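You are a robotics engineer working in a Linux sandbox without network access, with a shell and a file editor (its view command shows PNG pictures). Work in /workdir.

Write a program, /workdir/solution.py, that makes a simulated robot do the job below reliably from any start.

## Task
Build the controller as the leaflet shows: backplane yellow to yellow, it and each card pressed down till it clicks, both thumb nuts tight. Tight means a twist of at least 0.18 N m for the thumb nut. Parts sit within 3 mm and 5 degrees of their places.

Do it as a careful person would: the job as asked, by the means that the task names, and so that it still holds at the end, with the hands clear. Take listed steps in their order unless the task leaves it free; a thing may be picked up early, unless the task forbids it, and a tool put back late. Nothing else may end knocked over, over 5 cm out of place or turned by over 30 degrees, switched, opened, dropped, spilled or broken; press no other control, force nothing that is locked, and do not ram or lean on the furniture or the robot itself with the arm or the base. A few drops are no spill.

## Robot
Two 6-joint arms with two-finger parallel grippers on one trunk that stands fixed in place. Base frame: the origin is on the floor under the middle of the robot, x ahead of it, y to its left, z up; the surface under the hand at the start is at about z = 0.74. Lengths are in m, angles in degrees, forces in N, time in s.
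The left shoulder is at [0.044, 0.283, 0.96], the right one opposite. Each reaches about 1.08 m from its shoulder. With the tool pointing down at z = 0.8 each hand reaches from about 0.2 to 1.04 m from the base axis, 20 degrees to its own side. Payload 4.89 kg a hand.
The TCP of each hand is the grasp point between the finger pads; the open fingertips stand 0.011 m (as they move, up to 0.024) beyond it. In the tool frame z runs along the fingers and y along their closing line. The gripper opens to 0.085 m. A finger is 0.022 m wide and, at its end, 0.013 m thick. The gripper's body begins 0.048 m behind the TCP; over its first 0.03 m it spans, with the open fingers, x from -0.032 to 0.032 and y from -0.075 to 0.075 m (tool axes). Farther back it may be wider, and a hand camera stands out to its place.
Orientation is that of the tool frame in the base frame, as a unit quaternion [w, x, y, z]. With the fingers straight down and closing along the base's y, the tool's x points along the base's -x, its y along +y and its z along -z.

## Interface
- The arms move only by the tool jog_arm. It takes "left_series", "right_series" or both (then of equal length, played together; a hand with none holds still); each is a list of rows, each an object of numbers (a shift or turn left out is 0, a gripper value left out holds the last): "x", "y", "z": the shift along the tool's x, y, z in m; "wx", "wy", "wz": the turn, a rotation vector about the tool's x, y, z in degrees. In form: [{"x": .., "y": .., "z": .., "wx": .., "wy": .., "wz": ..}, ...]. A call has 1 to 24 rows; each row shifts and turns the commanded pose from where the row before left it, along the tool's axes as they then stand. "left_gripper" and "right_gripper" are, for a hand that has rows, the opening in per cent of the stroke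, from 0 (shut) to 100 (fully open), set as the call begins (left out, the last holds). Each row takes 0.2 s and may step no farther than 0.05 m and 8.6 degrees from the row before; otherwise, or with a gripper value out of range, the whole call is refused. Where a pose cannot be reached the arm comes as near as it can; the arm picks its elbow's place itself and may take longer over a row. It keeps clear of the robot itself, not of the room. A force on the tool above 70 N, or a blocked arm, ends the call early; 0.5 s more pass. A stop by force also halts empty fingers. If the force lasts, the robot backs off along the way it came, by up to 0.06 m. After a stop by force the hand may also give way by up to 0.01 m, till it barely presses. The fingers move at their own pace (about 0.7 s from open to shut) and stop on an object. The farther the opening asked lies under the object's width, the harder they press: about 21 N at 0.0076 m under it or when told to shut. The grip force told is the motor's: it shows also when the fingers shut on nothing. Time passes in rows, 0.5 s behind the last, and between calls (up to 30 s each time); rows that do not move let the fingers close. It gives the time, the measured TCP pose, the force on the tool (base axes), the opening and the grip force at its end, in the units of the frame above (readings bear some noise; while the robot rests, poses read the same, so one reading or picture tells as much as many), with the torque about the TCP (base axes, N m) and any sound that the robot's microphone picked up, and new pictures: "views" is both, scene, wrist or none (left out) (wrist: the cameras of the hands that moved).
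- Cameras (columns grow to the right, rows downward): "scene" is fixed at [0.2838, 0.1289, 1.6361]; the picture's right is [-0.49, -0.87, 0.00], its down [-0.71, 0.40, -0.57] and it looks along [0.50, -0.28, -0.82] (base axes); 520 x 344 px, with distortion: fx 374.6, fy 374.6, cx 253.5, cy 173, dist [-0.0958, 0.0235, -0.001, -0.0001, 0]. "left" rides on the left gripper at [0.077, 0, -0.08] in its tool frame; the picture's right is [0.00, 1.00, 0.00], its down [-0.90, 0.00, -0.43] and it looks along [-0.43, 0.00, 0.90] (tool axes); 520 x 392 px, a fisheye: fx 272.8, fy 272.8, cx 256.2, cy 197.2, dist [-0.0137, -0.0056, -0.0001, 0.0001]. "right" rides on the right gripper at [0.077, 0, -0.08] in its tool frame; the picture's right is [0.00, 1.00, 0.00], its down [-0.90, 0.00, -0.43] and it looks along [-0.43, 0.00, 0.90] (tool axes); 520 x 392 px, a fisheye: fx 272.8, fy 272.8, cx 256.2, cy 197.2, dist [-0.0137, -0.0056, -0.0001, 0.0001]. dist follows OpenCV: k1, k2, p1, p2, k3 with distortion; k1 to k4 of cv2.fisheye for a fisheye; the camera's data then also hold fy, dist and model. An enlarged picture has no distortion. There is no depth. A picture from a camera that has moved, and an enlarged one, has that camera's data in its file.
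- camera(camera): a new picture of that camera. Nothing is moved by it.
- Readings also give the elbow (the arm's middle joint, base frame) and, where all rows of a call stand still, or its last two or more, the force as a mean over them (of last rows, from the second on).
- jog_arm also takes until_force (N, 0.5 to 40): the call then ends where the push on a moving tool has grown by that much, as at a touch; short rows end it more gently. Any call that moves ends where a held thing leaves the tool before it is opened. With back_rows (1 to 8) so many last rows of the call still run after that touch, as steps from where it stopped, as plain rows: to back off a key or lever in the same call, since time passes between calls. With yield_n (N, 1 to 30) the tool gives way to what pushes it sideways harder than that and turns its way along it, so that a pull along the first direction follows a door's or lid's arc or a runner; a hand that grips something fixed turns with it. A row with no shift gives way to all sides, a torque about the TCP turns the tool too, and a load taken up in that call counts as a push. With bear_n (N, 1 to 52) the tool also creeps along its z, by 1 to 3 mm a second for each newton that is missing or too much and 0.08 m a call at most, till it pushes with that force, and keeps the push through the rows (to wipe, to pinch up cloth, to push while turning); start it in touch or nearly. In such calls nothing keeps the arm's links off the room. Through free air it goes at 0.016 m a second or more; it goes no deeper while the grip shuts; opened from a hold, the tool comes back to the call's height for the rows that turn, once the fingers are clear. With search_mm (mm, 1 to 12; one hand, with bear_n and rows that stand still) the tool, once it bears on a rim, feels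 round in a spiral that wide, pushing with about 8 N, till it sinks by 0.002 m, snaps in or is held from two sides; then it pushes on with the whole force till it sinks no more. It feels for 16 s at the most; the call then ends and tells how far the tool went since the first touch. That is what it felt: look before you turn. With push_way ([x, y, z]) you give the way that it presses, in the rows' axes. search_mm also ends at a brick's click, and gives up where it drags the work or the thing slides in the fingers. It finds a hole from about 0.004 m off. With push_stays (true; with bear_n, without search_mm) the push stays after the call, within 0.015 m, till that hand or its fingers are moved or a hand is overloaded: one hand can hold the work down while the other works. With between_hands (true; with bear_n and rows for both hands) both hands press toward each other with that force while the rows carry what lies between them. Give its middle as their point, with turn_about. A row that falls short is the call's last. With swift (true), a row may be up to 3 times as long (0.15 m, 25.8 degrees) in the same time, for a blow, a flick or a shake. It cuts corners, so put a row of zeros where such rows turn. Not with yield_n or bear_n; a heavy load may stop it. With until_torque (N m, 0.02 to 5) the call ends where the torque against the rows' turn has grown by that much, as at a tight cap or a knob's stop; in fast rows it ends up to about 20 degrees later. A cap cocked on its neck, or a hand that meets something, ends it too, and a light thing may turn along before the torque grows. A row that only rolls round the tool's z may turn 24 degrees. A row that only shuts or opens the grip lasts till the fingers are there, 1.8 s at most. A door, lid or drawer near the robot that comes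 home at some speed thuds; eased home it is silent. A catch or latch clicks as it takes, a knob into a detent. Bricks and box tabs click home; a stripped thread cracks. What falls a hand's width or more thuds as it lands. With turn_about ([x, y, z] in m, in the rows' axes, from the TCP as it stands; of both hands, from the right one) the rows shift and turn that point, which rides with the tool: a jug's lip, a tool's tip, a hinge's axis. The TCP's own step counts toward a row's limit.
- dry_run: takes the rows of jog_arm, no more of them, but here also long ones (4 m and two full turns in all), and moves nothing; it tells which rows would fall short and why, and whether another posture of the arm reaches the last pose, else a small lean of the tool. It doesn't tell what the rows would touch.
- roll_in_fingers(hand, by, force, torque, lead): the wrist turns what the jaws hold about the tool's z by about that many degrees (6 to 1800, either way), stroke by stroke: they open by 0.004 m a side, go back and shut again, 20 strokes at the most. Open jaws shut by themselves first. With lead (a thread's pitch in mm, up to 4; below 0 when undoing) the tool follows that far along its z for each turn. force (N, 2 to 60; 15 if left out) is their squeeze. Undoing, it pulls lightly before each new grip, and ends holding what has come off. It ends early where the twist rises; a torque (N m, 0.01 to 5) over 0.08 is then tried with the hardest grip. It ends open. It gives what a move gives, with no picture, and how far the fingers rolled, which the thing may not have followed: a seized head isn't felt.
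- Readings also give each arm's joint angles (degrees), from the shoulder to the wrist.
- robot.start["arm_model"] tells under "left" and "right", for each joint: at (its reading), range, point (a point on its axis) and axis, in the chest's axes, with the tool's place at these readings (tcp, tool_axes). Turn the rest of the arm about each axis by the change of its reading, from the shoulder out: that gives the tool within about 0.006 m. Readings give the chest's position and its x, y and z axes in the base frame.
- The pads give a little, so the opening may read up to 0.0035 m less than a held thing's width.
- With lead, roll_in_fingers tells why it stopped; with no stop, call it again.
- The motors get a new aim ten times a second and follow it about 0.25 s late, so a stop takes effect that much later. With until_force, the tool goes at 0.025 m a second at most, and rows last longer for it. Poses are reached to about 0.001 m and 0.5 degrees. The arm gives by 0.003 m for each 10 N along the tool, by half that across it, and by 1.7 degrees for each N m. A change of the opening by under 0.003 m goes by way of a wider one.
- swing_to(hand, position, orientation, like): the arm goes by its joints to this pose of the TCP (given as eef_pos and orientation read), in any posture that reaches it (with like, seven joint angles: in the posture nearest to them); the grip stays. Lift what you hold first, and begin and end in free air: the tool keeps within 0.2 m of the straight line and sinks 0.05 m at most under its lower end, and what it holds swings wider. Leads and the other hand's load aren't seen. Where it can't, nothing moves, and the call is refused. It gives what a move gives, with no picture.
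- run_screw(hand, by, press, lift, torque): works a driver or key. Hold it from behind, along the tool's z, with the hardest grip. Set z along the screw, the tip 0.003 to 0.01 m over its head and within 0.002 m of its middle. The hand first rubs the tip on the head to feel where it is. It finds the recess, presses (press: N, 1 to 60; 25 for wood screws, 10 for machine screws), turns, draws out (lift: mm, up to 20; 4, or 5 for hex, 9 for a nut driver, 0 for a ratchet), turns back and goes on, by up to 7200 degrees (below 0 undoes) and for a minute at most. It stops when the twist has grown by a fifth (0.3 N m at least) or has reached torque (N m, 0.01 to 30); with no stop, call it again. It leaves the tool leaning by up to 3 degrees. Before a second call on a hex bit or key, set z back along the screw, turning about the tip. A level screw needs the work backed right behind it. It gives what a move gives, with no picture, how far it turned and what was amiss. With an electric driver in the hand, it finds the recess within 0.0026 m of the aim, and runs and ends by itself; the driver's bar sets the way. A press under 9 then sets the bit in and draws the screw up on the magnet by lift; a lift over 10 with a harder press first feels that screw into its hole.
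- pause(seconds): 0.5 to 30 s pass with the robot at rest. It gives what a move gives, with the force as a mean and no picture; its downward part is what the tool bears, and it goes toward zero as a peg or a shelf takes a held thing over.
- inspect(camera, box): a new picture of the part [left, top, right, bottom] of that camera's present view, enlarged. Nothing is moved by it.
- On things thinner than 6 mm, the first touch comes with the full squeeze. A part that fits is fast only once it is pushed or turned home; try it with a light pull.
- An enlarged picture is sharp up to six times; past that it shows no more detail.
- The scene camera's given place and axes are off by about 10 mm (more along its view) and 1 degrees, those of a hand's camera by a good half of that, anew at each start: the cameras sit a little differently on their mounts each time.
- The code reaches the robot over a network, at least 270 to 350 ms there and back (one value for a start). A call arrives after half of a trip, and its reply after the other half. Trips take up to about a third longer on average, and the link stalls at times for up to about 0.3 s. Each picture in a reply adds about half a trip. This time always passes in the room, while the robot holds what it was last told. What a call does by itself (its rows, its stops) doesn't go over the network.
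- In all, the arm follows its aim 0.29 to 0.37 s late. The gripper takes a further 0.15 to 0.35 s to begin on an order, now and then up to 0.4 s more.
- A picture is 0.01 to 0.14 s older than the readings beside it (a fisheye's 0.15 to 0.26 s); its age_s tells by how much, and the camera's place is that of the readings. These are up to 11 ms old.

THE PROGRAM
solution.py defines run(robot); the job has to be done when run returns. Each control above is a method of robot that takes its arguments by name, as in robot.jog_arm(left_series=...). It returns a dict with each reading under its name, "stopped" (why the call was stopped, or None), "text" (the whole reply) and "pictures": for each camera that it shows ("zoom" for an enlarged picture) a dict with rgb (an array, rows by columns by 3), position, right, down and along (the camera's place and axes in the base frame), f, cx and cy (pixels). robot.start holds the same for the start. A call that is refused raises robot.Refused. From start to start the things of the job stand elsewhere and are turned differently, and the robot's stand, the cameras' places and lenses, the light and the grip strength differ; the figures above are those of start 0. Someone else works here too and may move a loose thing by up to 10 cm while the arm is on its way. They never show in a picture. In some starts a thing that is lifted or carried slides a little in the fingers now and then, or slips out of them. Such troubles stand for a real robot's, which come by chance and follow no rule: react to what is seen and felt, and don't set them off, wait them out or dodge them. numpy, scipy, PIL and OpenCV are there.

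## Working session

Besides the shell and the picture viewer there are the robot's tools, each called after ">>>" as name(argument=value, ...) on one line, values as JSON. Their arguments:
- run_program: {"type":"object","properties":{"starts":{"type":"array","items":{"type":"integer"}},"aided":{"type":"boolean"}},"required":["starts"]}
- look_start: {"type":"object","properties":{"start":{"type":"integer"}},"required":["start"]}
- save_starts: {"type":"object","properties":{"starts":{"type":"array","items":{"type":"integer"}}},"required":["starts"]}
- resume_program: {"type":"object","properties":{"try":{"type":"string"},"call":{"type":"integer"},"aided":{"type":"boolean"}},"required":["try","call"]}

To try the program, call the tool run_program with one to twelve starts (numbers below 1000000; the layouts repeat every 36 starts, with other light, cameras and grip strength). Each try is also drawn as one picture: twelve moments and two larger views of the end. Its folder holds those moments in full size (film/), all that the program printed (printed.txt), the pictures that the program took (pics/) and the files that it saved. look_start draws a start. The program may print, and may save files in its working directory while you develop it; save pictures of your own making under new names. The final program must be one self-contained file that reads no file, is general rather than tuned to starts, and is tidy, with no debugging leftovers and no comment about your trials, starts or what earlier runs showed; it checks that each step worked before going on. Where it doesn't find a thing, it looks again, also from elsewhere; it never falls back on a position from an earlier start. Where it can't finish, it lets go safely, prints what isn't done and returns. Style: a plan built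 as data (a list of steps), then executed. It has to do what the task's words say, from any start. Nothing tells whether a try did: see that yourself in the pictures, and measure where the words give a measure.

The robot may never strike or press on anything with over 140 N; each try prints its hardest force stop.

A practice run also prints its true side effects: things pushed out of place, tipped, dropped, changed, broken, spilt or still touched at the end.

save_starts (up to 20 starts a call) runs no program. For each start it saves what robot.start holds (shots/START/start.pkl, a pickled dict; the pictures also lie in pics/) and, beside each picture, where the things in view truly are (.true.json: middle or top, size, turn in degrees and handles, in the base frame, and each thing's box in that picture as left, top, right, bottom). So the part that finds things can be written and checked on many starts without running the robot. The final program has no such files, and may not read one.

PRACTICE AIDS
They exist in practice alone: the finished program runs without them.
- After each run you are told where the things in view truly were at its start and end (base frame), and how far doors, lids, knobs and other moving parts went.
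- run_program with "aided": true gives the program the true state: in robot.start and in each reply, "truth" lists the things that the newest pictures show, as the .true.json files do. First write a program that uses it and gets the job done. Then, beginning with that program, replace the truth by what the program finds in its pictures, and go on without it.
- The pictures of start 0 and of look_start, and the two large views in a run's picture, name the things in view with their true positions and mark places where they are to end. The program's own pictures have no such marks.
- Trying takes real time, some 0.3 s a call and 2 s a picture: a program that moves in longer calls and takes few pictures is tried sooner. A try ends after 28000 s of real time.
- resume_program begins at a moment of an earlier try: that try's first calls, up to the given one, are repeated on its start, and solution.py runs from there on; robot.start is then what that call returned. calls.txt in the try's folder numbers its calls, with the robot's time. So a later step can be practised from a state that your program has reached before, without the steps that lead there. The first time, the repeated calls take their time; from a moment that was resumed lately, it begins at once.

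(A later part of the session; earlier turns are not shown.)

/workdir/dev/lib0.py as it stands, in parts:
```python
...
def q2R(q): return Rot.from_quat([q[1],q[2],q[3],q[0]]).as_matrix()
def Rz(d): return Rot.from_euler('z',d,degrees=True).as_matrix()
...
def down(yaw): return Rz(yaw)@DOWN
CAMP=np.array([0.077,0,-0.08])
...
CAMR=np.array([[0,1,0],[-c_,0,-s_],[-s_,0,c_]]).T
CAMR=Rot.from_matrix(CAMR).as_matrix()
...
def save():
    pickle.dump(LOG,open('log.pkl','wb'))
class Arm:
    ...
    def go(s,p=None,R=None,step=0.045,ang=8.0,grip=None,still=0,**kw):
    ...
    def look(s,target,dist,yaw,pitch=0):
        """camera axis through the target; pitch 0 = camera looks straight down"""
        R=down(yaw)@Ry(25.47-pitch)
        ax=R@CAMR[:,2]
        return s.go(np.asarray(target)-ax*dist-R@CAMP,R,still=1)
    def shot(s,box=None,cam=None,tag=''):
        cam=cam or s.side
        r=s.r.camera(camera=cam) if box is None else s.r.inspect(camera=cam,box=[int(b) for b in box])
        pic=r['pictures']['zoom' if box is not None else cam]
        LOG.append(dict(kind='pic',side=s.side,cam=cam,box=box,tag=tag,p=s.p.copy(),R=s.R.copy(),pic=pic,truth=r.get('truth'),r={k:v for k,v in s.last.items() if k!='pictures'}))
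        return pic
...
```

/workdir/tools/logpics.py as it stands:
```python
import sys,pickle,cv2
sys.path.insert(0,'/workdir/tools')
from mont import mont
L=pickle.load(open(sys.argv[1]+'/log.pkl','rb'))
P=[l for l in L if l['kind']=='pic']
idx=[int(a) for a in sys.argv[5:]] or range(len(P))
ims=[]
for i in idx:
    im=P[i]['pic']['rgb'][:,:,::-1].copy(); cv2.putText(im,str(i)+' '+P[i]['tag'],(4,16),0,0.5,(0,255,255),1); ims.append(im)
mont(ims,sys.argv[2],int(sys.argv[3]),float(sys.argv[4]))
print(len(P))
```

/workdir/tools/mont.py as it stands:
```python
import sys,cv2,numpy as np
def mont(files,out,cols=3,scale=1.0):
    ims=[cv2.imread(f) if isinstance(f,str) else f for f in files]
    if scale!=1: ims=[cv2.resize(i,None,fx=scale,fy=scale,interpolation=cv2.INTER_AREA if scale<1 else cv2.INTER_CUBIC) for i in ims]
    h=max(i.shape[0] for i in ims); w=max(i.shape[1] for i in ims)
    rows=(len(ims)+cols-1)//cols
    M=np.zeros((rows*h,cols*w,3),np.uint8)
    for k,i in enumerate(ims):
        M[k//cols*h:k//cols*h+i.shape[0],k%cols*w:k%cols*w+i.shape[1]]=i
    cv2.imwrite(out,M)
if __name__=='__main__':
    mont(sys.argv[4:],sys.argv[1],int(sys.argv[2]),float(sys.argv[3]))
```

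View /workdir/v/a.png

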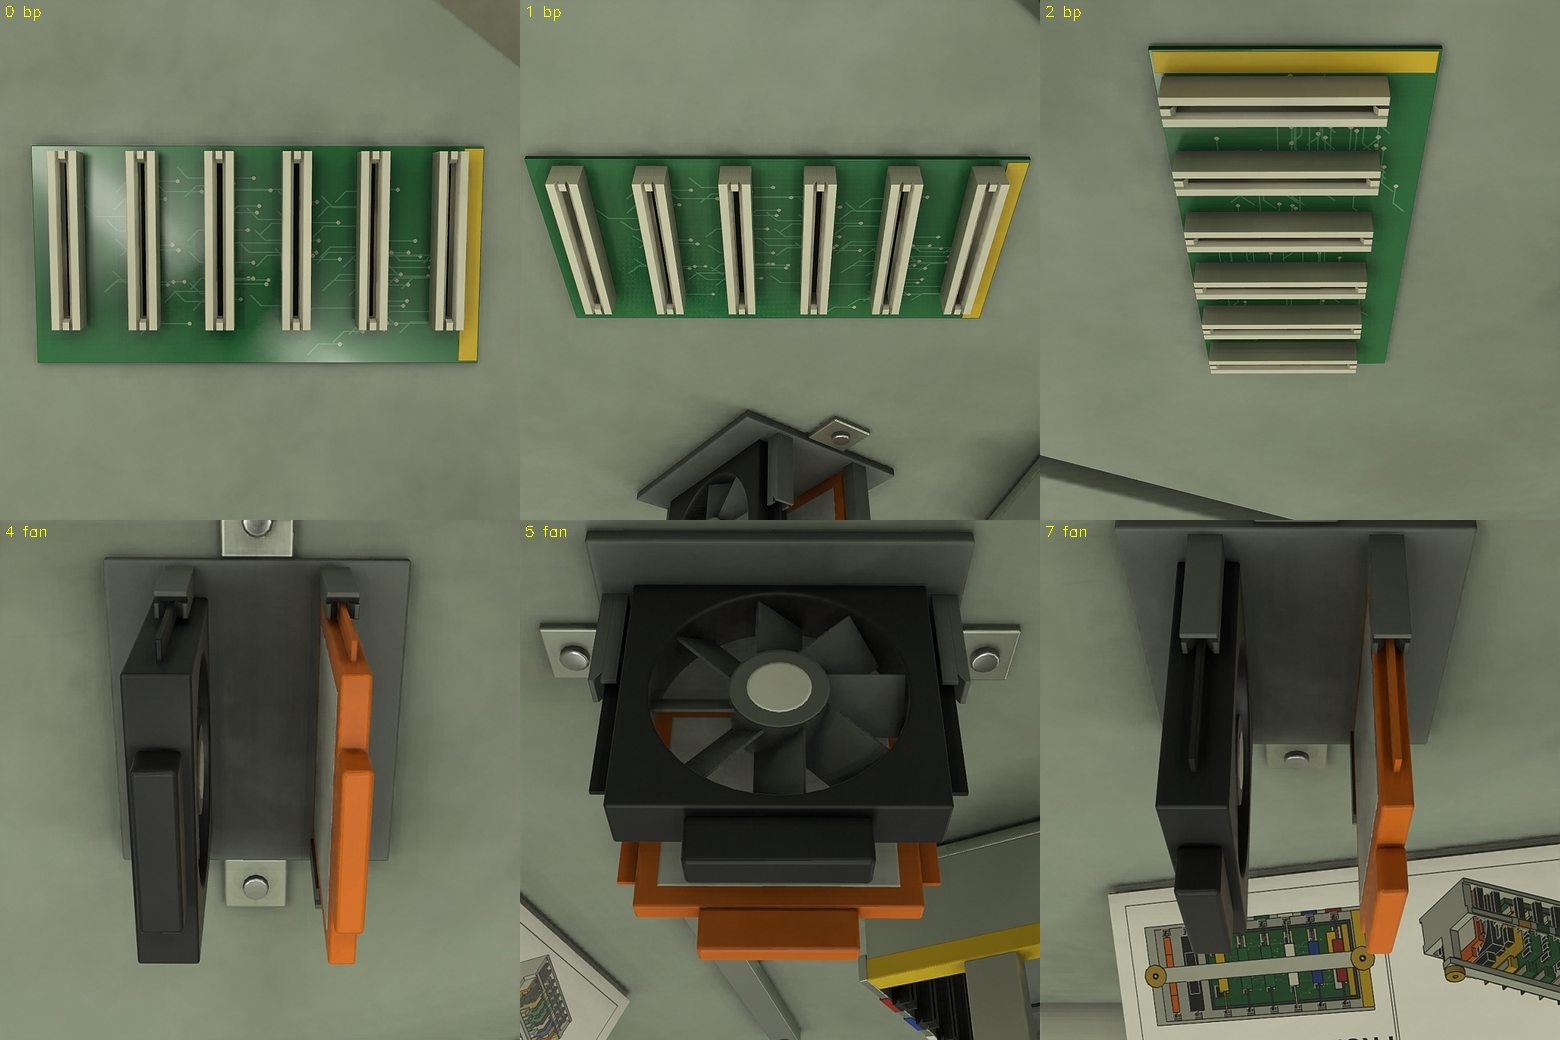

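View /workdir/v/b.png

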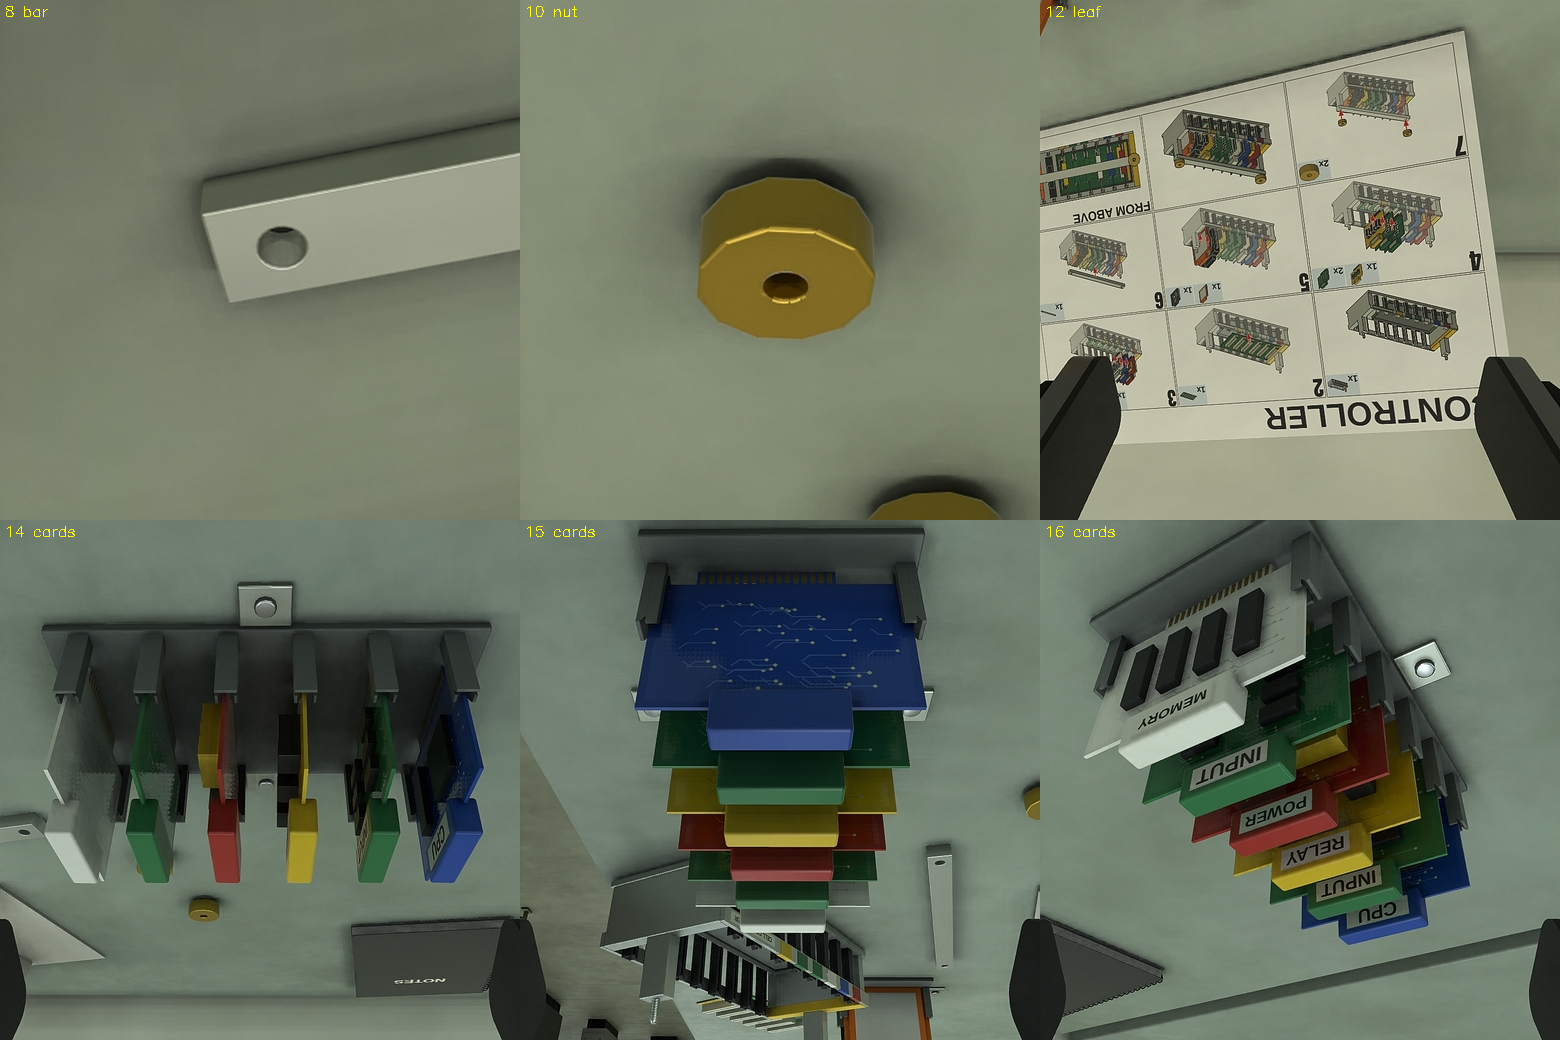

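```bash
cd /workdir; cat > dev/meas.py <<'E'
import sys,pickle,numpy as np,cv2
sys.path.insert(0,'/workdir/dev')
from lib0 import *
def load(run): return [l for l in pickle.load(open(f'/workdir/runs/{run}/log.pkl','rb')) if l['kind']=='pic']
def campose(pic):
    R=np.array([pic['right'],pic['down'],pic['along']]).T
    return Rot.from_matrix(R).as_matrix(),np.array(pic['position'])
def ray(pic,uv):
    R,c=campose(pic); d=R@np.array([(uv[0]-pic['cx'])/pic['f'],(uv[1]-pic['cy'])/pic['f'],1]); return c,d/np.linalg.norm(d)
def tri(obs):
    A=np.zeros((3,3));b=np.zeros(3)
    for pic,uv in obs:
        c,d=ray(pic,uv);M=np.eye(3)-np.outer(d,d);A+=M;b+=M@c
    return np.linalg.solve(A,b)
def obj(p,o,yaw): return (Rz(-yaw)@(p-np.array(o))*1000).round(1)
E
cat > /tmp/m.py <<'E'
import sys; sys.path.insert(0,'/workdir/dev')
from meas import *
P=[l['pic'] for l in load('006_start0')]
o=[0.712,-0.15,0.74]
def T(n,*a): print(n,obj(tri([(P[a[i]],a[i+1]) for i in range(0,len(a),2)]),o,119))
T('rail corner -x +y',0,(31,157),3,(15,176),6,(177,428))
T('rail corner -x -y',0,(32,358),3,(51,357),6,(336,428))
T('rail corner +x +y',0,(486,158),3,(506,176),6,(148,50))
T('rail corner +x -y',0,(485,358),3,(470,356),6,(367,52))
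T('yel inner +y',1,(79,43),4,(57,83),8,(101,345))
T('post +x top inner +y',2,(494,196),7,(206,117))
T('stud -x',6,(257,488),8,(251,495),3,(4,327))
T('tray inner +x -y',2,(177,365),5,(174,317),7,(380,287))
T('tray outer +x -y',2,(186,376),5,(182,332),7,(392,273))
T('red mark',1,(118,446),4,(151,442))
T('red mark',1,(183,446),4,(211,442))
T('yel mark',2,(119,446),5,(113,442))
T('yel mark',2,(182,446),5,(171,442))
for l in load('006_start0')[:13:3]:
    R,c=campose(l['pic']); 
    print((l['R'].T@(c-l['p'])*1000).round(1),Rot.from_matrix((l['R']@CAMR).T@R).as_rotvec(degrees=True).round(2),(l['R'].T@(np.array(l['r']['right_eef_pos'])-l['p'])*1000).round(1),Rot.from_matrix((l['R']).T@q2R(l['r']['right_orientation'])).as_rotvec(degrees=True).round(2))
print()
for l in load('007_start0'):
    R,c=campose(l['pic']); s=l['side']
    print(s,(l['R'].T@(c-l['p'])*1000).round(1),Rot.from_matrix(l['R'].T@R@CAMR.T).as_rotvec(degrees=True).round(2),(l['R'].T@(np.array(l['r'][s+'_eef_pos'])-l['p'])*1000).round(1),Rot.from_matrix((l['R']).T@q2R(l['r'][s+'_orientation'])).as_rotvec(degrees=True).round(2),((c-l['p']-l['R']@CAMP)*1000).round(1))
E
python3 /tmp/m.py
```

```text
rail corner -x +y [-136.3   61.3   50.9]
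rail corner -x -y [-136.9  -60.    49.8]
rail corner +x +y [134.2  60.5  53.7]
rail corner +x -y [134.  -58.6  53.1]
yel inner +y [-123.1   57.2   51.9]
post +x top inner +y [122.7  11.9  98.4]
stud -x [-127.4    0.8  114.2]
tray inner +x -y [ 58.2 -41.4   5.5]
tray outer +x -y [ 61.8 -45.7   6. ]
red mark [-112.4  -59.1   54.4]
red mark [-93.4 -59.1  54.4]
yel mark [ 33.3 -59.2  54.8]
yel mark [ 51.7 -59.2  54.8]
[ 77.3  -0.3 -79.7] [-0.29  0.02 -0.02] [ 0.7  0.9 -0.5] [-0.02 -0.42 -0.07]
[ 77.6   0.6 -79.2] [ 0.1  -0.21  0.08] [ 0.1 -0.2  0.3] [0.22 0.06 0.15]
[ 77.7  -0.6 -78.9] [-0.16  0.36 -0.13] [-0.1 -0.8 -0.2] [-0.24 -0.2  -0.08]
[ 76.8   0.5 -81.5] [ 0.09 -0.11 -0.07] [-1.6  0.2 -1. ] [0.35 0.12 0.03]
[ 57.2  45.3 -86.7] [-0.08 -9.16 19.95] [-13.9  16.1  -7.3] [-0.4  -0.19 22.  ]

right [ 79.2  -1.3 -80.6] [-0.03 -0.18 -0.08] [ 0.1  0.2 -1.3] [-0.11 -0.1  -0.11] [-0.7 -2.2  1.3]
right [ 77.7  -0.2 -79.6] [-0.14  0.05  0.  ] [-0.4 -0.4 -0.9] [-0.04 -0.03 -0.16] [-0.3 -0.5 -0.6]
right [ 77.6   0.1 -79. ] [-0.34 -0.15 -0.02] [-0.3 -0.4 -0.1] [-0.32 -0.21  0.09] [-0.   0.1 -1.1]
right [ 77.2   1.1 -80.5] [ 0.33  0.18 -0.02] [ 0.  -0.5 -0.2] [0.11 0.25 0.02] [-0.7 -0.9  0.4]
right [ 77.1  -0.6 -80.8] [-0.02  0.06 -0.18] [ 0.3  0.5 -1. ] [0.  0.1 0. ] [-0.1 -0.6  0.8]
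right [ 75.3  -0.8 -81.2] [ 0.16  0.03 -0.02] [-1.1 -0.3  0.2] [ 0.24  0.12 -0.06] [0.8 0.9 1.9]
right [ 76.5   0.6 -79.9] [-0.07 -0.05  0.07] [-0.3  0.2 -1.5] [-0.06 -0.21  0.1 ] [ 0.6 -0.5  0.2]
right [ 76.5   0.8 -80.2] [ 0.07 -0.18  0.11] [ 1.2  0.8 -1.1] [ 0.18 -0.16  0.18] [0.3 0.8 0.4]
right [ 77.1  -2.3 -80.9] [-0.02  0.07  0.16] [ 1.1 -2.1 -1.1] [0.01 0.01 0.11] [-0.2 -2.3  0.9]
right [ 76.7  -1.2 -79.5] [0.03 0.06 0.17] [ 0.3 -0.7 -0.8] [0.01 0.13 0.11] [ 0.4 -1.2 -0.5]
right [ 76.   -0.7 -78.3] [ 0.23  0.09 -0.02] [-1.  -1.2  1.6] [ 0.11  0.04 -0.02] [ 1.6 -0.7 -1.1]
right [ 77.   -1.3 -79. ] [-0.06 -0.1   0.02] [0.  0.7 0.2] [ 0.03 -0.13  0.11] [ 0.6 -1.3 -0.8]
right [ 77.   -1.3 -79. ] [-0.07 -0.1   0.02] [0.  0.7 0.2] [ 0.03 -0.13  0.11] [ 0.6 -1.3 -0.8]
left [ 76.9  -2.2 -79.9] [0.11 0.01 0.13] [-0.3 -3.3 -0.2] [ 0.11 -0.07  0.02] [ 0.1 -2.2 -0.1]
left [ 76.6  -1.3 -79. ] [0.17 0.01 0.11] [-0.1 -0.7  1.3] [ 0.25 -0.02  0.05] [ 0.8 -1.3 -0.7]
left [ 76.9   0.6 -78.5] [ 0.05 -0.13 -0.16] [-0.5  0.7  1.4] [ 0.14 -0.13 -0.12] [ 0.6 -0.8 -1.3]
left [ 78.2  -1.  -79.1] [ 0.2   0.28 -0.22] [-0.2 -0.9  0.1] [ 0.22  0.29 -0.21] [ 0.5 -1.1 -1.3]
```

```bash
cd /workdir; cat > solution.py <<'E'
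import sys; sys.path.insert(0,'/workdir/dev')
from lib0 import *
def Z(n,cx=256,cy=197): return [cx-n//2,cy-n//2,cx+n//2,cy+n//2]
def run(robot):
    R=Arm(robot,'right');L=Arm(robot,'left')
    L.go([0.5,0.5,1.1])
    o=np.array([0.712,-0.15,0.74]);C=Rz(119)
    W=lambda x,y,z:o+C@np.array([x,y,z])
    for yaw,pitch,d,n in [(29,25,0.24,320),(29,25,0.5,160),(-61,25,0.27,280),(-61,25,0.48,160),(-140,25,0.3,270),(119,25,0.3,260),(75,40,0.3,260),(-15,10,0.3,260),(29,60,0.3,260),(-100,45,0.3,260)]:
        r=R.look(W(0,0,0.045),d,yaw,pitch); R.shot(Z(n),tag='cage')
    for t,yaw,pitch,d in [(W(-.1,-.05,.05),29,60,.2),(W(.085,-.05,.05),29,60,.2),(W(.085,-.05,.05),29,10,.2),(W(-.124,0,.1),29,60,.2),(W(-.124,0,.01),-61,40,.25)]:
        R.look(t,d,yaw,pitch); R.shot(Z(88),tag='det')
    save()
    # weigh the cage by its post
    R.go(W(-.124,0,.2),down(29),grip=50)
    r=R.go(W(-.124,0,.085),step=0.02,still=3); print(r['right_ft_force'],r['right_wrist_torque'])
    r=R.go(grip=0,still=4); print(r['right_width'],r['right_finger_force'],r['right_ft_force'],r['right_wrist_torque'])
    for dy in (0.002,0.004,0.008,0.02):
        r=R.go(W(-.124+dy,0,.085),step=0.002,still=3); print(dy,r['right_eef_pos'],r['right_ft_force'],r['right_wrist_torque'])
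    for dz in (0.002,0.004,0.008):
        r=R.go(W(-.124+dy,0,.085+dz),step=0.002,still=3); print(dz,r['right_eef_pos'],r['right_ft_force'],r['right_wrist_torque'])
    R.go(W(-.124+dy,0,.085),step=0.002,still=3)
    R.go(grip=50,still=4)
    R.go(W(-.124,0,.25))
    save()
E
```

```text
(no output)
```

>>> run_program(starts=[0], aided=true)

```text
start 0: the program ran to its end; ended at 93 s after 45 calls; force stops 0; side effects: none; picture: runs/008_start0/film.png
truly, at the start (base frame, m): card cage middle [0.712, -0.15, 0.799], turned 119.0 degrees; fan cassette middle [0.86, -0.405, 0.792], turned -90.0 degrees; air filter middle [0.86, -0.355, 0.792], turned -90.0 degrees; retaining bar middle [0.885, -0.136, 0.745], turned 103.0 degrees; backplane middle [0.705, -0.486, 0.746], turned -53.0 degrees; red plug-in card middle [0.74, 0.129, 0.788], turned -90.0 degrees; blue plug-in card middle [0.74, 0.234, 0.788], turned -90.0 degrees; white plug-in card middle [0.74, 0.064, 0.788], turned -90.0 degrees; green plug-in card middle [0.74, 0.2, 0.788], turned -90.0 degrees; green plug-in card middle [0.74, 0.098, 0.788], turned -90.0 degrees; yellow plug-in card middle [0.74, 0.164, 0.788], turned -90.0 degrees; thumb nut middle [0.907, 0.066, 0.747], turned 131.0 degrees; thumb nut middle [0.994, 0.095, 0.747], turned -70.0 degrees
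truly, at the end (base frame, m): card cage middle [0.703, -0.133, 0.799], turned 119.0 degrees; fan cassette middle [0.86, -0.405, 0.792], turned -90.0 degrees; air filter middle [0.86, -0.355, 0.792], turned -90.0 degrees; retaining bar middle [0.885, -0.136, 0.745], turned 103.0 degrees; backplane middle [0.705, -0.486, 0.746], turned -53.0 degrees; red plug-in card middle [0.74, 0.129, 0.788], turned -90.0 degrees; blue plug-in card middle [0.74, 0.234, 0.788], turned -90.0 degrees; white plug-in card middle [0.74, 0.064, 0.788], turned -90.0 degrees; green plug-in card middle [0.74, 0.2, 0.788], turned -90.0 degrees; green plug-in card middle [0.74, 0.098, 0.788], turned -90.0 degrees; yellow plug-in card middle [0.74, 0.164, 0.788], turned -90.0 degrees; thumb nut middle [0.907, 0.066, 0.747], turned 131.0 degrees; thumb nut middle [0.994, 0.095, 0.747], turned -70.0 degrees; leaflet middle [1.1, -0.251, 0.873], turned -74.0 degrees
[0.1, -0.2, 0.6] [0.0, 0.06, 0.0]
0.0121 20.5 [0.2, -1.5, 0.5] [-0.1, 0.08, -0.01]
0.002 [0.773, -0.2582, 0.8254] [3.3, -3.8, 0.0] [-0.2, 0.11, 0.0]
0.004 [0.7713, -0.2558, 0.8246] [2.1, -5.2, -0.6] [-0.06, -0.1, 0.04]
0.008 [0.7693, -0.2535, 0.8237] [2.3, -5.2, -0.2] [-0.02, -0.15, 0.03]
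0.02 [0.7627, -0.2416, 0.8249] [2.3, -4.3, 0.2] [-0.12, -0.03, 0.0]
0.002 [0.7623, -0.2413, 0.825] [1.6, -3.0, -3.9] [-0.04, -0.15, -0.1]
0.004 [0.763, -0.2408, 0.8264] [1.4, -2.9, -4.2] [-0.11, 0.11, -0.04]
0.008 [0.7623, -0.2399, 0.8299] [-1.2, 1.8, -6.1] [-0.28, -0.15, 0.05]
```

```bash
cd /workdir; cat runs/008_start0/printed.txt; python3 tools/logpics.py runs/008_start0 v/a.png 3 1 8 10 11 12 13 14
```

```text
[0.1, -0.2, 0.6] [0.0, 0.06, 0.0]
0.0121 20.5 [0.2, -1.5, 0.5] [-0.1, 0.08, -0.01]
0.002 [0.773, -0.2582, 0.8254] [3.3, -3.8, 0.0] [-0.2, 0.11, 0.0]
0.004 [0.7713, -0.2558, 0.8246] [2.1, -5.2, -0.6] [-0.06, -0.1, 0.04]
0.008 [0.7693, -0.2535, 0.8237] [2.3, -5.2, -0.2] [-0.02, -0.15, 0.03]
0.02 [0.7627, -0.2416, 0.8249] [2.3, -4.3, 0.2] [-0.12, -0.03, 0.0]
0.002 [0.7623, -0.2413, 0.825] [1.6, -3.0, -3.9] [-0.04, -0.15, -0.1]
0.004 [0.763, -0.2408, 0.8264] [1.4, -2.9, -4.2] [-0.11, 0.11, -0.04]
0.008 [0.7623, -0.2399, 0.8299] [-1.2, 1.8, -6.1] [-0.28, -0.15, 0.05]
15
```

View /workdir/v/a.png

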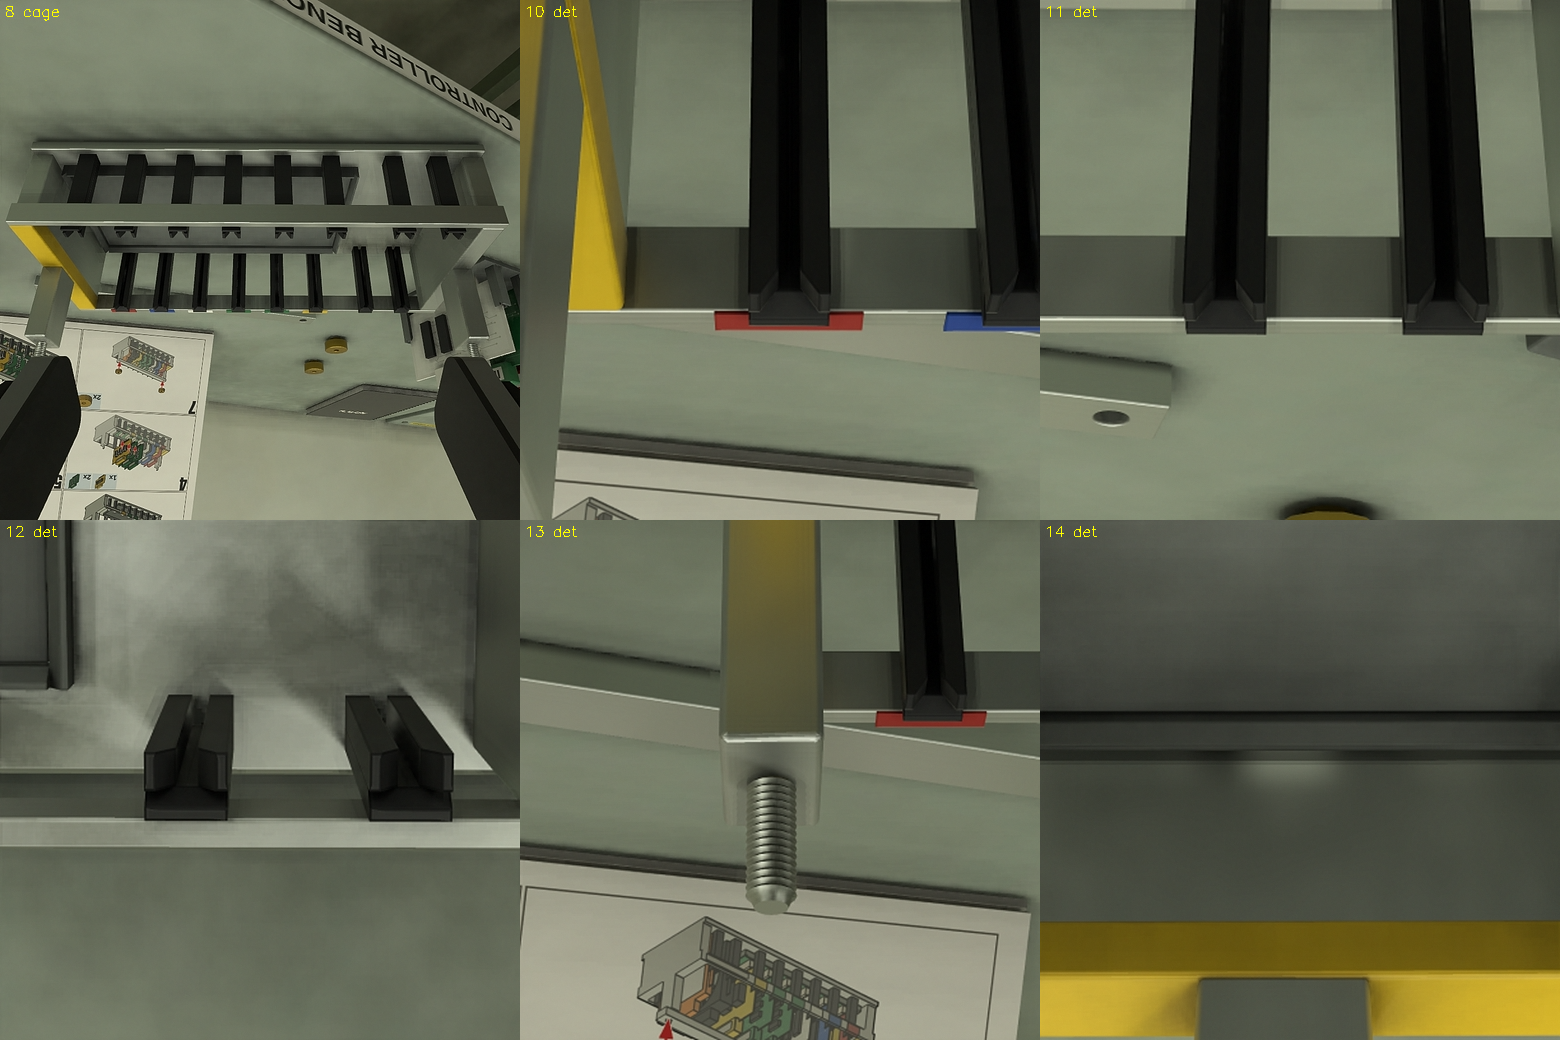

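```bash
cd /workdir; cat > dev/fit0.py <<'E'
"""offline edge fitter: measures part dimensions and the hand-eye error"""
import sys,pickle,numpy as np,cv2
sys.path.insert(0,'/workdir/dev')
from meas import *
def B(x0,x1,y0,y1,z0,z1): return [min(x0,x1),min(y0,y1),min(z0,z1),max(x0,x1),max(y0,y1),max(z0,z1)]
EDG=[(i,i|b) for i in range(8) for b in (1,2,4) if not i&b]
BIT=np.array([[i&1,i>>1&1,i>>2&1] for i in range(8)])
def edges(boxes):
    b=np.asarray(boxes,float); c=np.where(BIT[None],b[:,None,3:],b[:,None,:3])
    return c[:,[e[0] for e in EDG]].reshape(-1,3),c[:,[e[1] for e in EDG]].reshape(-1,3)
def hidden(P,c,boxes,eps=0.15):
    d=c-P; d=np.where(abs(d)<1e-9,1e-9,d); h=np.zeros(len(P),bool)
    for b in np.asarray(boxes,float):
        t0=(b[:3]+eps-P)/d;t1=(b[3:]-eps-P)/d
        tn=np.minimum(t0,t1).max(1);tf=np.maximum(t0,t1).min(1)
        h|=(tn<tf)&(tf>0)&(tn<1)
    return h
def rv(v): return Rot.from_rotvec(v,degrees=True).as_matrix()
FING=[B(-13,13,41,60,-50,13),B(-13,13,-41,-60,-50,13),B(-32,32,-80,80,-120,-30)]
class Fit:
    def __init__(s,views,model,dims,pose,he=None,fixed=(),pose_sig=(5,5,0.01,0.001,0.001,3),src='cmd',sig=(1.,0.3)):
        s.V=views;s.model=model;s.names=list(dims);s.src=src
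        n=len(views)
        s.x0=np.r_[np.zeros(7) if he is None else he,np.zeros(6),list(dims.values()),np.zeros(6*n)]
        s.sig=np.r_[([10]*3+[1.]*3+[0.02]) if he is None else [1e-4]*7,pose_sig,[1e-4 if k in fixed else 3 for k in dims],([sig[0]]*3+[sig[1]]*3)*n]
        s.x=s.x0.copy();s.pose=pose;s.nd=len(dims)
        s.im=[cv2.GaussianBlur(np.sqrt(v['pic']['rgb'].astype(np.float32)+4)*16,(0,0),0.7) for v in views]
    def dims(s,x=None): return dict(zip(s.names,(s.x if x is None else x)[13:13+s.nd]))
    def tool(s,x,i):
        v=s.V[i]
        if s.src=='cmd': R,p=v['R'],v['p']*1000
        else:
            Rc,c=campose(v['pic']);R=Rc@CAMR.T;p=c*1000-R@CAMP*1000
        e=x[13+s.nd+6*i:][:6]
        R2=R@rv(e[3:]);p2=p+e[:3]
        Ro=Rz(s.pose[3])@rv(x[10:13]);po=np.array(s.pose[:3])*1000+x[7:10]
        return Ro.T@R2,Ro.T@(p2-po)
    def cam(s,x,i):
        R,p=s.tool(x,i)
        return R@CAMR@rv(x[3:6]),p+R@(CAMP*1000+CAMR@x[:3])
    def proj(s,x,i,P):
        R,c=s.cam(x,i);q=(P-c)@R;pic=s.V[i]['pic']
        return q[...,:2]/q[...,2:]*pic['f']*(1+x[6])+[pic['cx'],pic['cy']]
    def segs(s,L=10):
        A,Bq=edges(s.model(s.dims()));n=np.maximum(1,np.round(np.linalg.norm(Bq-A,axis=1)/L)).astype(int)
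        e=np.repeat(np.arange(len(A)),n);k=np.concatenate([np.arange(m) for m in n])
        return e,(k+.5)/n[e],0.4/n[e]
    def match(s,rng):
        boxes=s.model(s.dims());A,Bq=edges(boxes);e,t,h=s.segs();s.M=[]
        u=np.linspace(-1,1,7)
        P=A[e][:,None]+(Bq-A)[e][:,None]*(t[:,None]+h[:,None]*u)[...,None]
        for i in range(len(s.V)):
            R,c=s.cam(s.x,i);Rt,pt=s.tool(s.x,i)
            Q=P[:,::3].reshape(-1,3)
            vis=~(hidden(Q,c,boxes)|hidden((Q-pt)@Rt,(c-pt)@Rt,FING)).reshape(-1,3).any(1)
            uv=s.proj(s.x,i,P);d=uv[:,-1]-uv[:,0];ln=np.linalg.norm(d,axis=1)
            vis&=(ln>4)&(uv>rng+3).all((1,2))&(uv<517-rng).all((1,2))
            k=np.flatnonzero(vis);uv=uv[k];n=np.c_[-d[k,1],d[k,0]]/ln[k,None]
            o=np.arange(-rng-1,rng+1.01,0.5)
            g=(uv[:,:,None]+n[:,None,None]*o[:,None]).astype(np.float32)
            pr=cv2.remap(s.im[i],g[...,0].reshape(len(k),-1),g[...,1].reshape(len(k),-1),cv2.INTER_LINEAR).reshape(len(k),7,len(o),3).mean(1)
            G=np.linalg.norm(pr[:,2:]-pr[:,:-2],axis=2);o=o[1:-1]
            pk=(G[:,1:-1]>=G[:,:-2])&(G[:,1:-1]>G[:,2:])&(G[:,1:-1]>4)
            sc=pk*np.sqrt(G[:,1:-1])*np.exp(-.5*(o[1:-1]/(rng*.5))**2)
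            j=sc.argmax(1);r=np.arange(len(k));ok=sc[r,j]>0
            a,b,c_=G[r,j],G[r,j+1],G[r,j+2]
            off=o[j+1]+0.25*(a-c_)/np.minimum(a-2*b+c_,-1e-6)
            s.M.append((e[k][ok],t[k][ok],n[ok],(uv[:,3]+n*off[:,None])[ok],np.minimum(1,b[ok]/15)))
    def res(s,x,only=None):
        A,Bq=edges(s.model(s.dims(x)));out=[]
        for i,(e,t,n,q,w) in enumerate(s.M):
            if only is not None and i!=only: out.append(s.r0[i]);continue
            out.append(((s.proj(x,i,A[e]+(Bq-A)[e]*t[:,None])-q)*n).sum(1))
        return out
    def solve(s,sched):
        for rng in sched:
            s.match(rng);w0=np.concatenate([m[4] for m in s.M])
            s.r0=s.res(s.x);r=np.concatenate(s.r0);J=np.zeros((len(r),len(s.x)))
            for j in range(len(s.x)):
                if s.sig[j]<=1e-3: continue
                x=s.x.copy();h=1e-4;x[j]+=h
                J[:,j]=(np.concatenate(s.res(x,(j-13-s.nd)//6 if j>=13+s.nd else None))-r)/h
            dx=np.zeros(len(s.x))
            for it in range(6):
                w=w0/(1+((r+J@dx)/(rng*.2))**2)/1.5**2
                H=J.T@(J*w[:,None])+np.diag(1/s.sig**2)
                dx=np.linalg.solve(H,-J.T@(w*r)-(s.x-s.x0)/s.sig**2)
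            s.x+=dx;s.sd=np.sqrt(np.diag(np.linalg.inv(H)))
        r=np.concatenate(s.res(s.x));print('n',len(r),'med',np.median(abs(r)).round(2))
    def report(s):
        np.set_printoptions(suppress=True,precision=2,linewidth=150)
        print('he',s.x[:6],'f',s.x[6].round(4),'sd',s.sd[:7]);print('pose',s.x[7:13])
        print({k:round(float(v),1) for k,v in s.dims().items()})
    def draw(s,i,scale=1):
        im=cv2.resize(s.V[i]['pic']['rgb'][:,:,::-1],None,fx=scale,fy=scale,interpolation=cv2.INTER_CUBIC).copy()
        boxes=s.model(s.dims());A,Bq=edges(boxes);e,t,h=s.segs(1.5);P=A[e]+(Bq-A)[e]*t[:,None]
        P=P[~hidden(P,s.cam(s.x,i)[1],boxes)]
        for u in (s.proj(s.x,i,P)+.5)*scale-.5:
            if 0<=u[0]<im.shape[1]-1 and 0<=u[1]<im.shape[0]-1: im[int(u[1]+.5),int(u[0]+.5)]=(255,0,255)
        return im
E
cat > /tmp/c.py <<'E'
import sys; sys.path.insert(0,'/workdir/dev');sys.path.insert(0,'/workdir/tools')
from fit0 import *
from mont import mont
V=load('008_start0')[:14]+load('006_start0')[:12]
def model(d):
    g=type('o',(),d);b=[B(-g.L,g.L,-g.W,g.W,0,g.fl)]
    for s in(-1,1):
        b+=[B(s*g.wi,s*g.L,-g.ri,g.ri,g.fl,g.H),B(-g.L,g.L,s*g.ri,s*g.W,g.rz,g.H),B(s*g.wi,s*g.L,-g.py,g.py,g.H,g.pz)]
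        b+=[B(g.t0,g.t1,s*g.ty,s*(g.ty+g.tw),g.fl,g.tz)]
        for x in [g.s0+g.pitch*i for i in range(6)]+[g.s6,g.s7]:
            b+=[B(x-g.gw,x+g.gw,s*g.gi,s*g.go,g.fl,g.gz)]
    b+=[B(g.t0,g.t0-g.tw,-g.ty,g.ty,g.fl,g.tz),B(g.t1,g.t1+g.tw,-g.ty,g.ty,g.fl,g.tz)]
    for i in (0,1,3,4,5):
        x=g.s0+g.pitch*i;b+=[B(x-g.mw,x+g.mw,-g.W,-g.ri,g.H,g.H+.4)]
    return b
d=dict(L=130,W=58,fl=3,wi=118,ri=55,H=56,rz=46,py=11,pz=100,t0=-112,t1=56,ty=41,tw=3,tz=10,s0=-99,pitch=28,s6=73,s7=97,gw=4.5,gi=46,go=53,gz=57,mw=9)
F=Fit(V,model,d,[0.712,-0.15,0.74,119],fixed=['L','W'])
F.x[2]=10
sg=F.sig.copy();F.sig[13:]=1e-4
F.solve([16,12,8,8]);F.report()
F.sig=sg
F.solve([8,6,5,4,3,3,2,2]);F.report()
print(F.x[13+F.nd:].reshape(-1,6))
pickle.dump(F.x,open('/tmp/cage.pkl','wb'))
mont([F.draw(i,1.5) for i in (0,8,18,21)],'/workdir/v/a.png',2)
E
time python3 /tmp/c.py
```

```text
n 12346 med 1.44
he [ 1.74  0.71  7.89 -0.03 -0.07  0.03] f 0.0051 sd [0.06 0.06 0.24 0.01 0.01 0.02 0.  ]
pose [-0.88  0.57  0.01  0.    0.   -0.24]
{'L': 130.0, 'W': 58.0, 'fl': 3.0, 'wi': 118.0, 'ri': 55.0, 'H': 56.0, 'rz': 46.0, 'py': 11.0, 'pz': 100.0, 't0': -112.0, 't1': 56.0, 'ty': 41.0, 'tw': 3.0, 'tz': 10.0, 's0': -99.0, 'pitch': 28.0, 's6': 73.0, 's7': 97.0, 'gw': 4.5, 'gi': 46.0, 'go': 53.0, 'gz': 57.0, 'mw': 9.0}
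n 12325 med 0.31
he [ 0.85 -0.74  9.69 -0.34  0.07  0.  ] f -0.0005 sd [0.46 0.32 0.56 0.07 0.1  0.15 0.  ]
pose [-0.03 -0.08  0.    0.    0.   -0.17]
{'L': 130.0, 'W': 58.0, 'fl': 5.6, 'wi': 118.5, 'ri': 54.4, 'H': 55.4, 'rz': 43.6, 'py': 10.8, 'pz': 99.9, 't0': -113.3, 't1': 56.5, 'ty': 41.4, 'tw': 4.0, 'tz': 5.8, 's0': -98.3, 'pitch': 28.1, 's6': 74.9, 's7': 98.2, 'gw': 4.8, 'gi': 46.2, 'go': 54.2, 'gz': 57.5, 'mw': 9.1}
[[ 0.37  0.06 -0.43 -0.13  0.03  0.14]
 [-0.28 -0.52 -0.1  -0.14  0.11  0.19]
 [-0.18  0.19 -0.07  0.01  0.04 -0.08]
 [-0.64  0.15  0.06  0.08  0.21 -0.09]
 [-0.35 -0.46  0.15 -0.18  0.02  0.13]
 [-0.18  0.15 -0.19  0.06  0.06 -0.15]
 [ 0.16 -0.04 -0.56  0.03  0.11 -0.27]
 [ 0.57  0.03 -0.2  -0.    0.02 -0.25]
 [-1.27 -0.26 -0.44  0.02 -0.01 -0.21]
 [ 0.52  1.17  0.14 -0.14  0.12  0.11]
 [ 0.02 -0.34  0.07  0.11 -0.04 -0.  ]
 [-0.36  0.79 -0.05 -0.08 -0.03 -0.03]
 [ 0.51  0.95  0.11 -0.12  0.02 -0.02]
 [ 0.16 -0.43 -0.18 -0.07  0.02  0.01]
 [ 0.77  0.54 -0.01  0.07 -0.26  0.01]
 [ 0.45  0.16 -0.73  0.1  -0.25  0.03]
 [ 0.78  0.01 -0.1  -0.01 -0.22  0.07]
 [-0.02 -0.36 -0.6   0.13  0.05  0.22]
 [-0.11 -0.32 -0.82  0.21  0.1   0.18]
 [-0.13 -0.49 -0.64  0.16  0.06  0.2 ]
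 [ 0.03 -0.04  0.3  -0.22 -0.09 -0.11]
 [-0.18  0.28  0.13 -0.22 -0.16 -0.13]
 [ 0.04 -0.55  0.18 -0.27  0.04 -0.15]
 [-0.16 -0.06  0.59  0.14  0.01  0.04]
 [-0.45 -0.48  0.29  0.29 -0.02  0.06]
 [-0.04 -0.13  0.34  0.16  0.01  0.08]]
real	0m13.727s
user	0m15.464s
sys	0m1.884s
```

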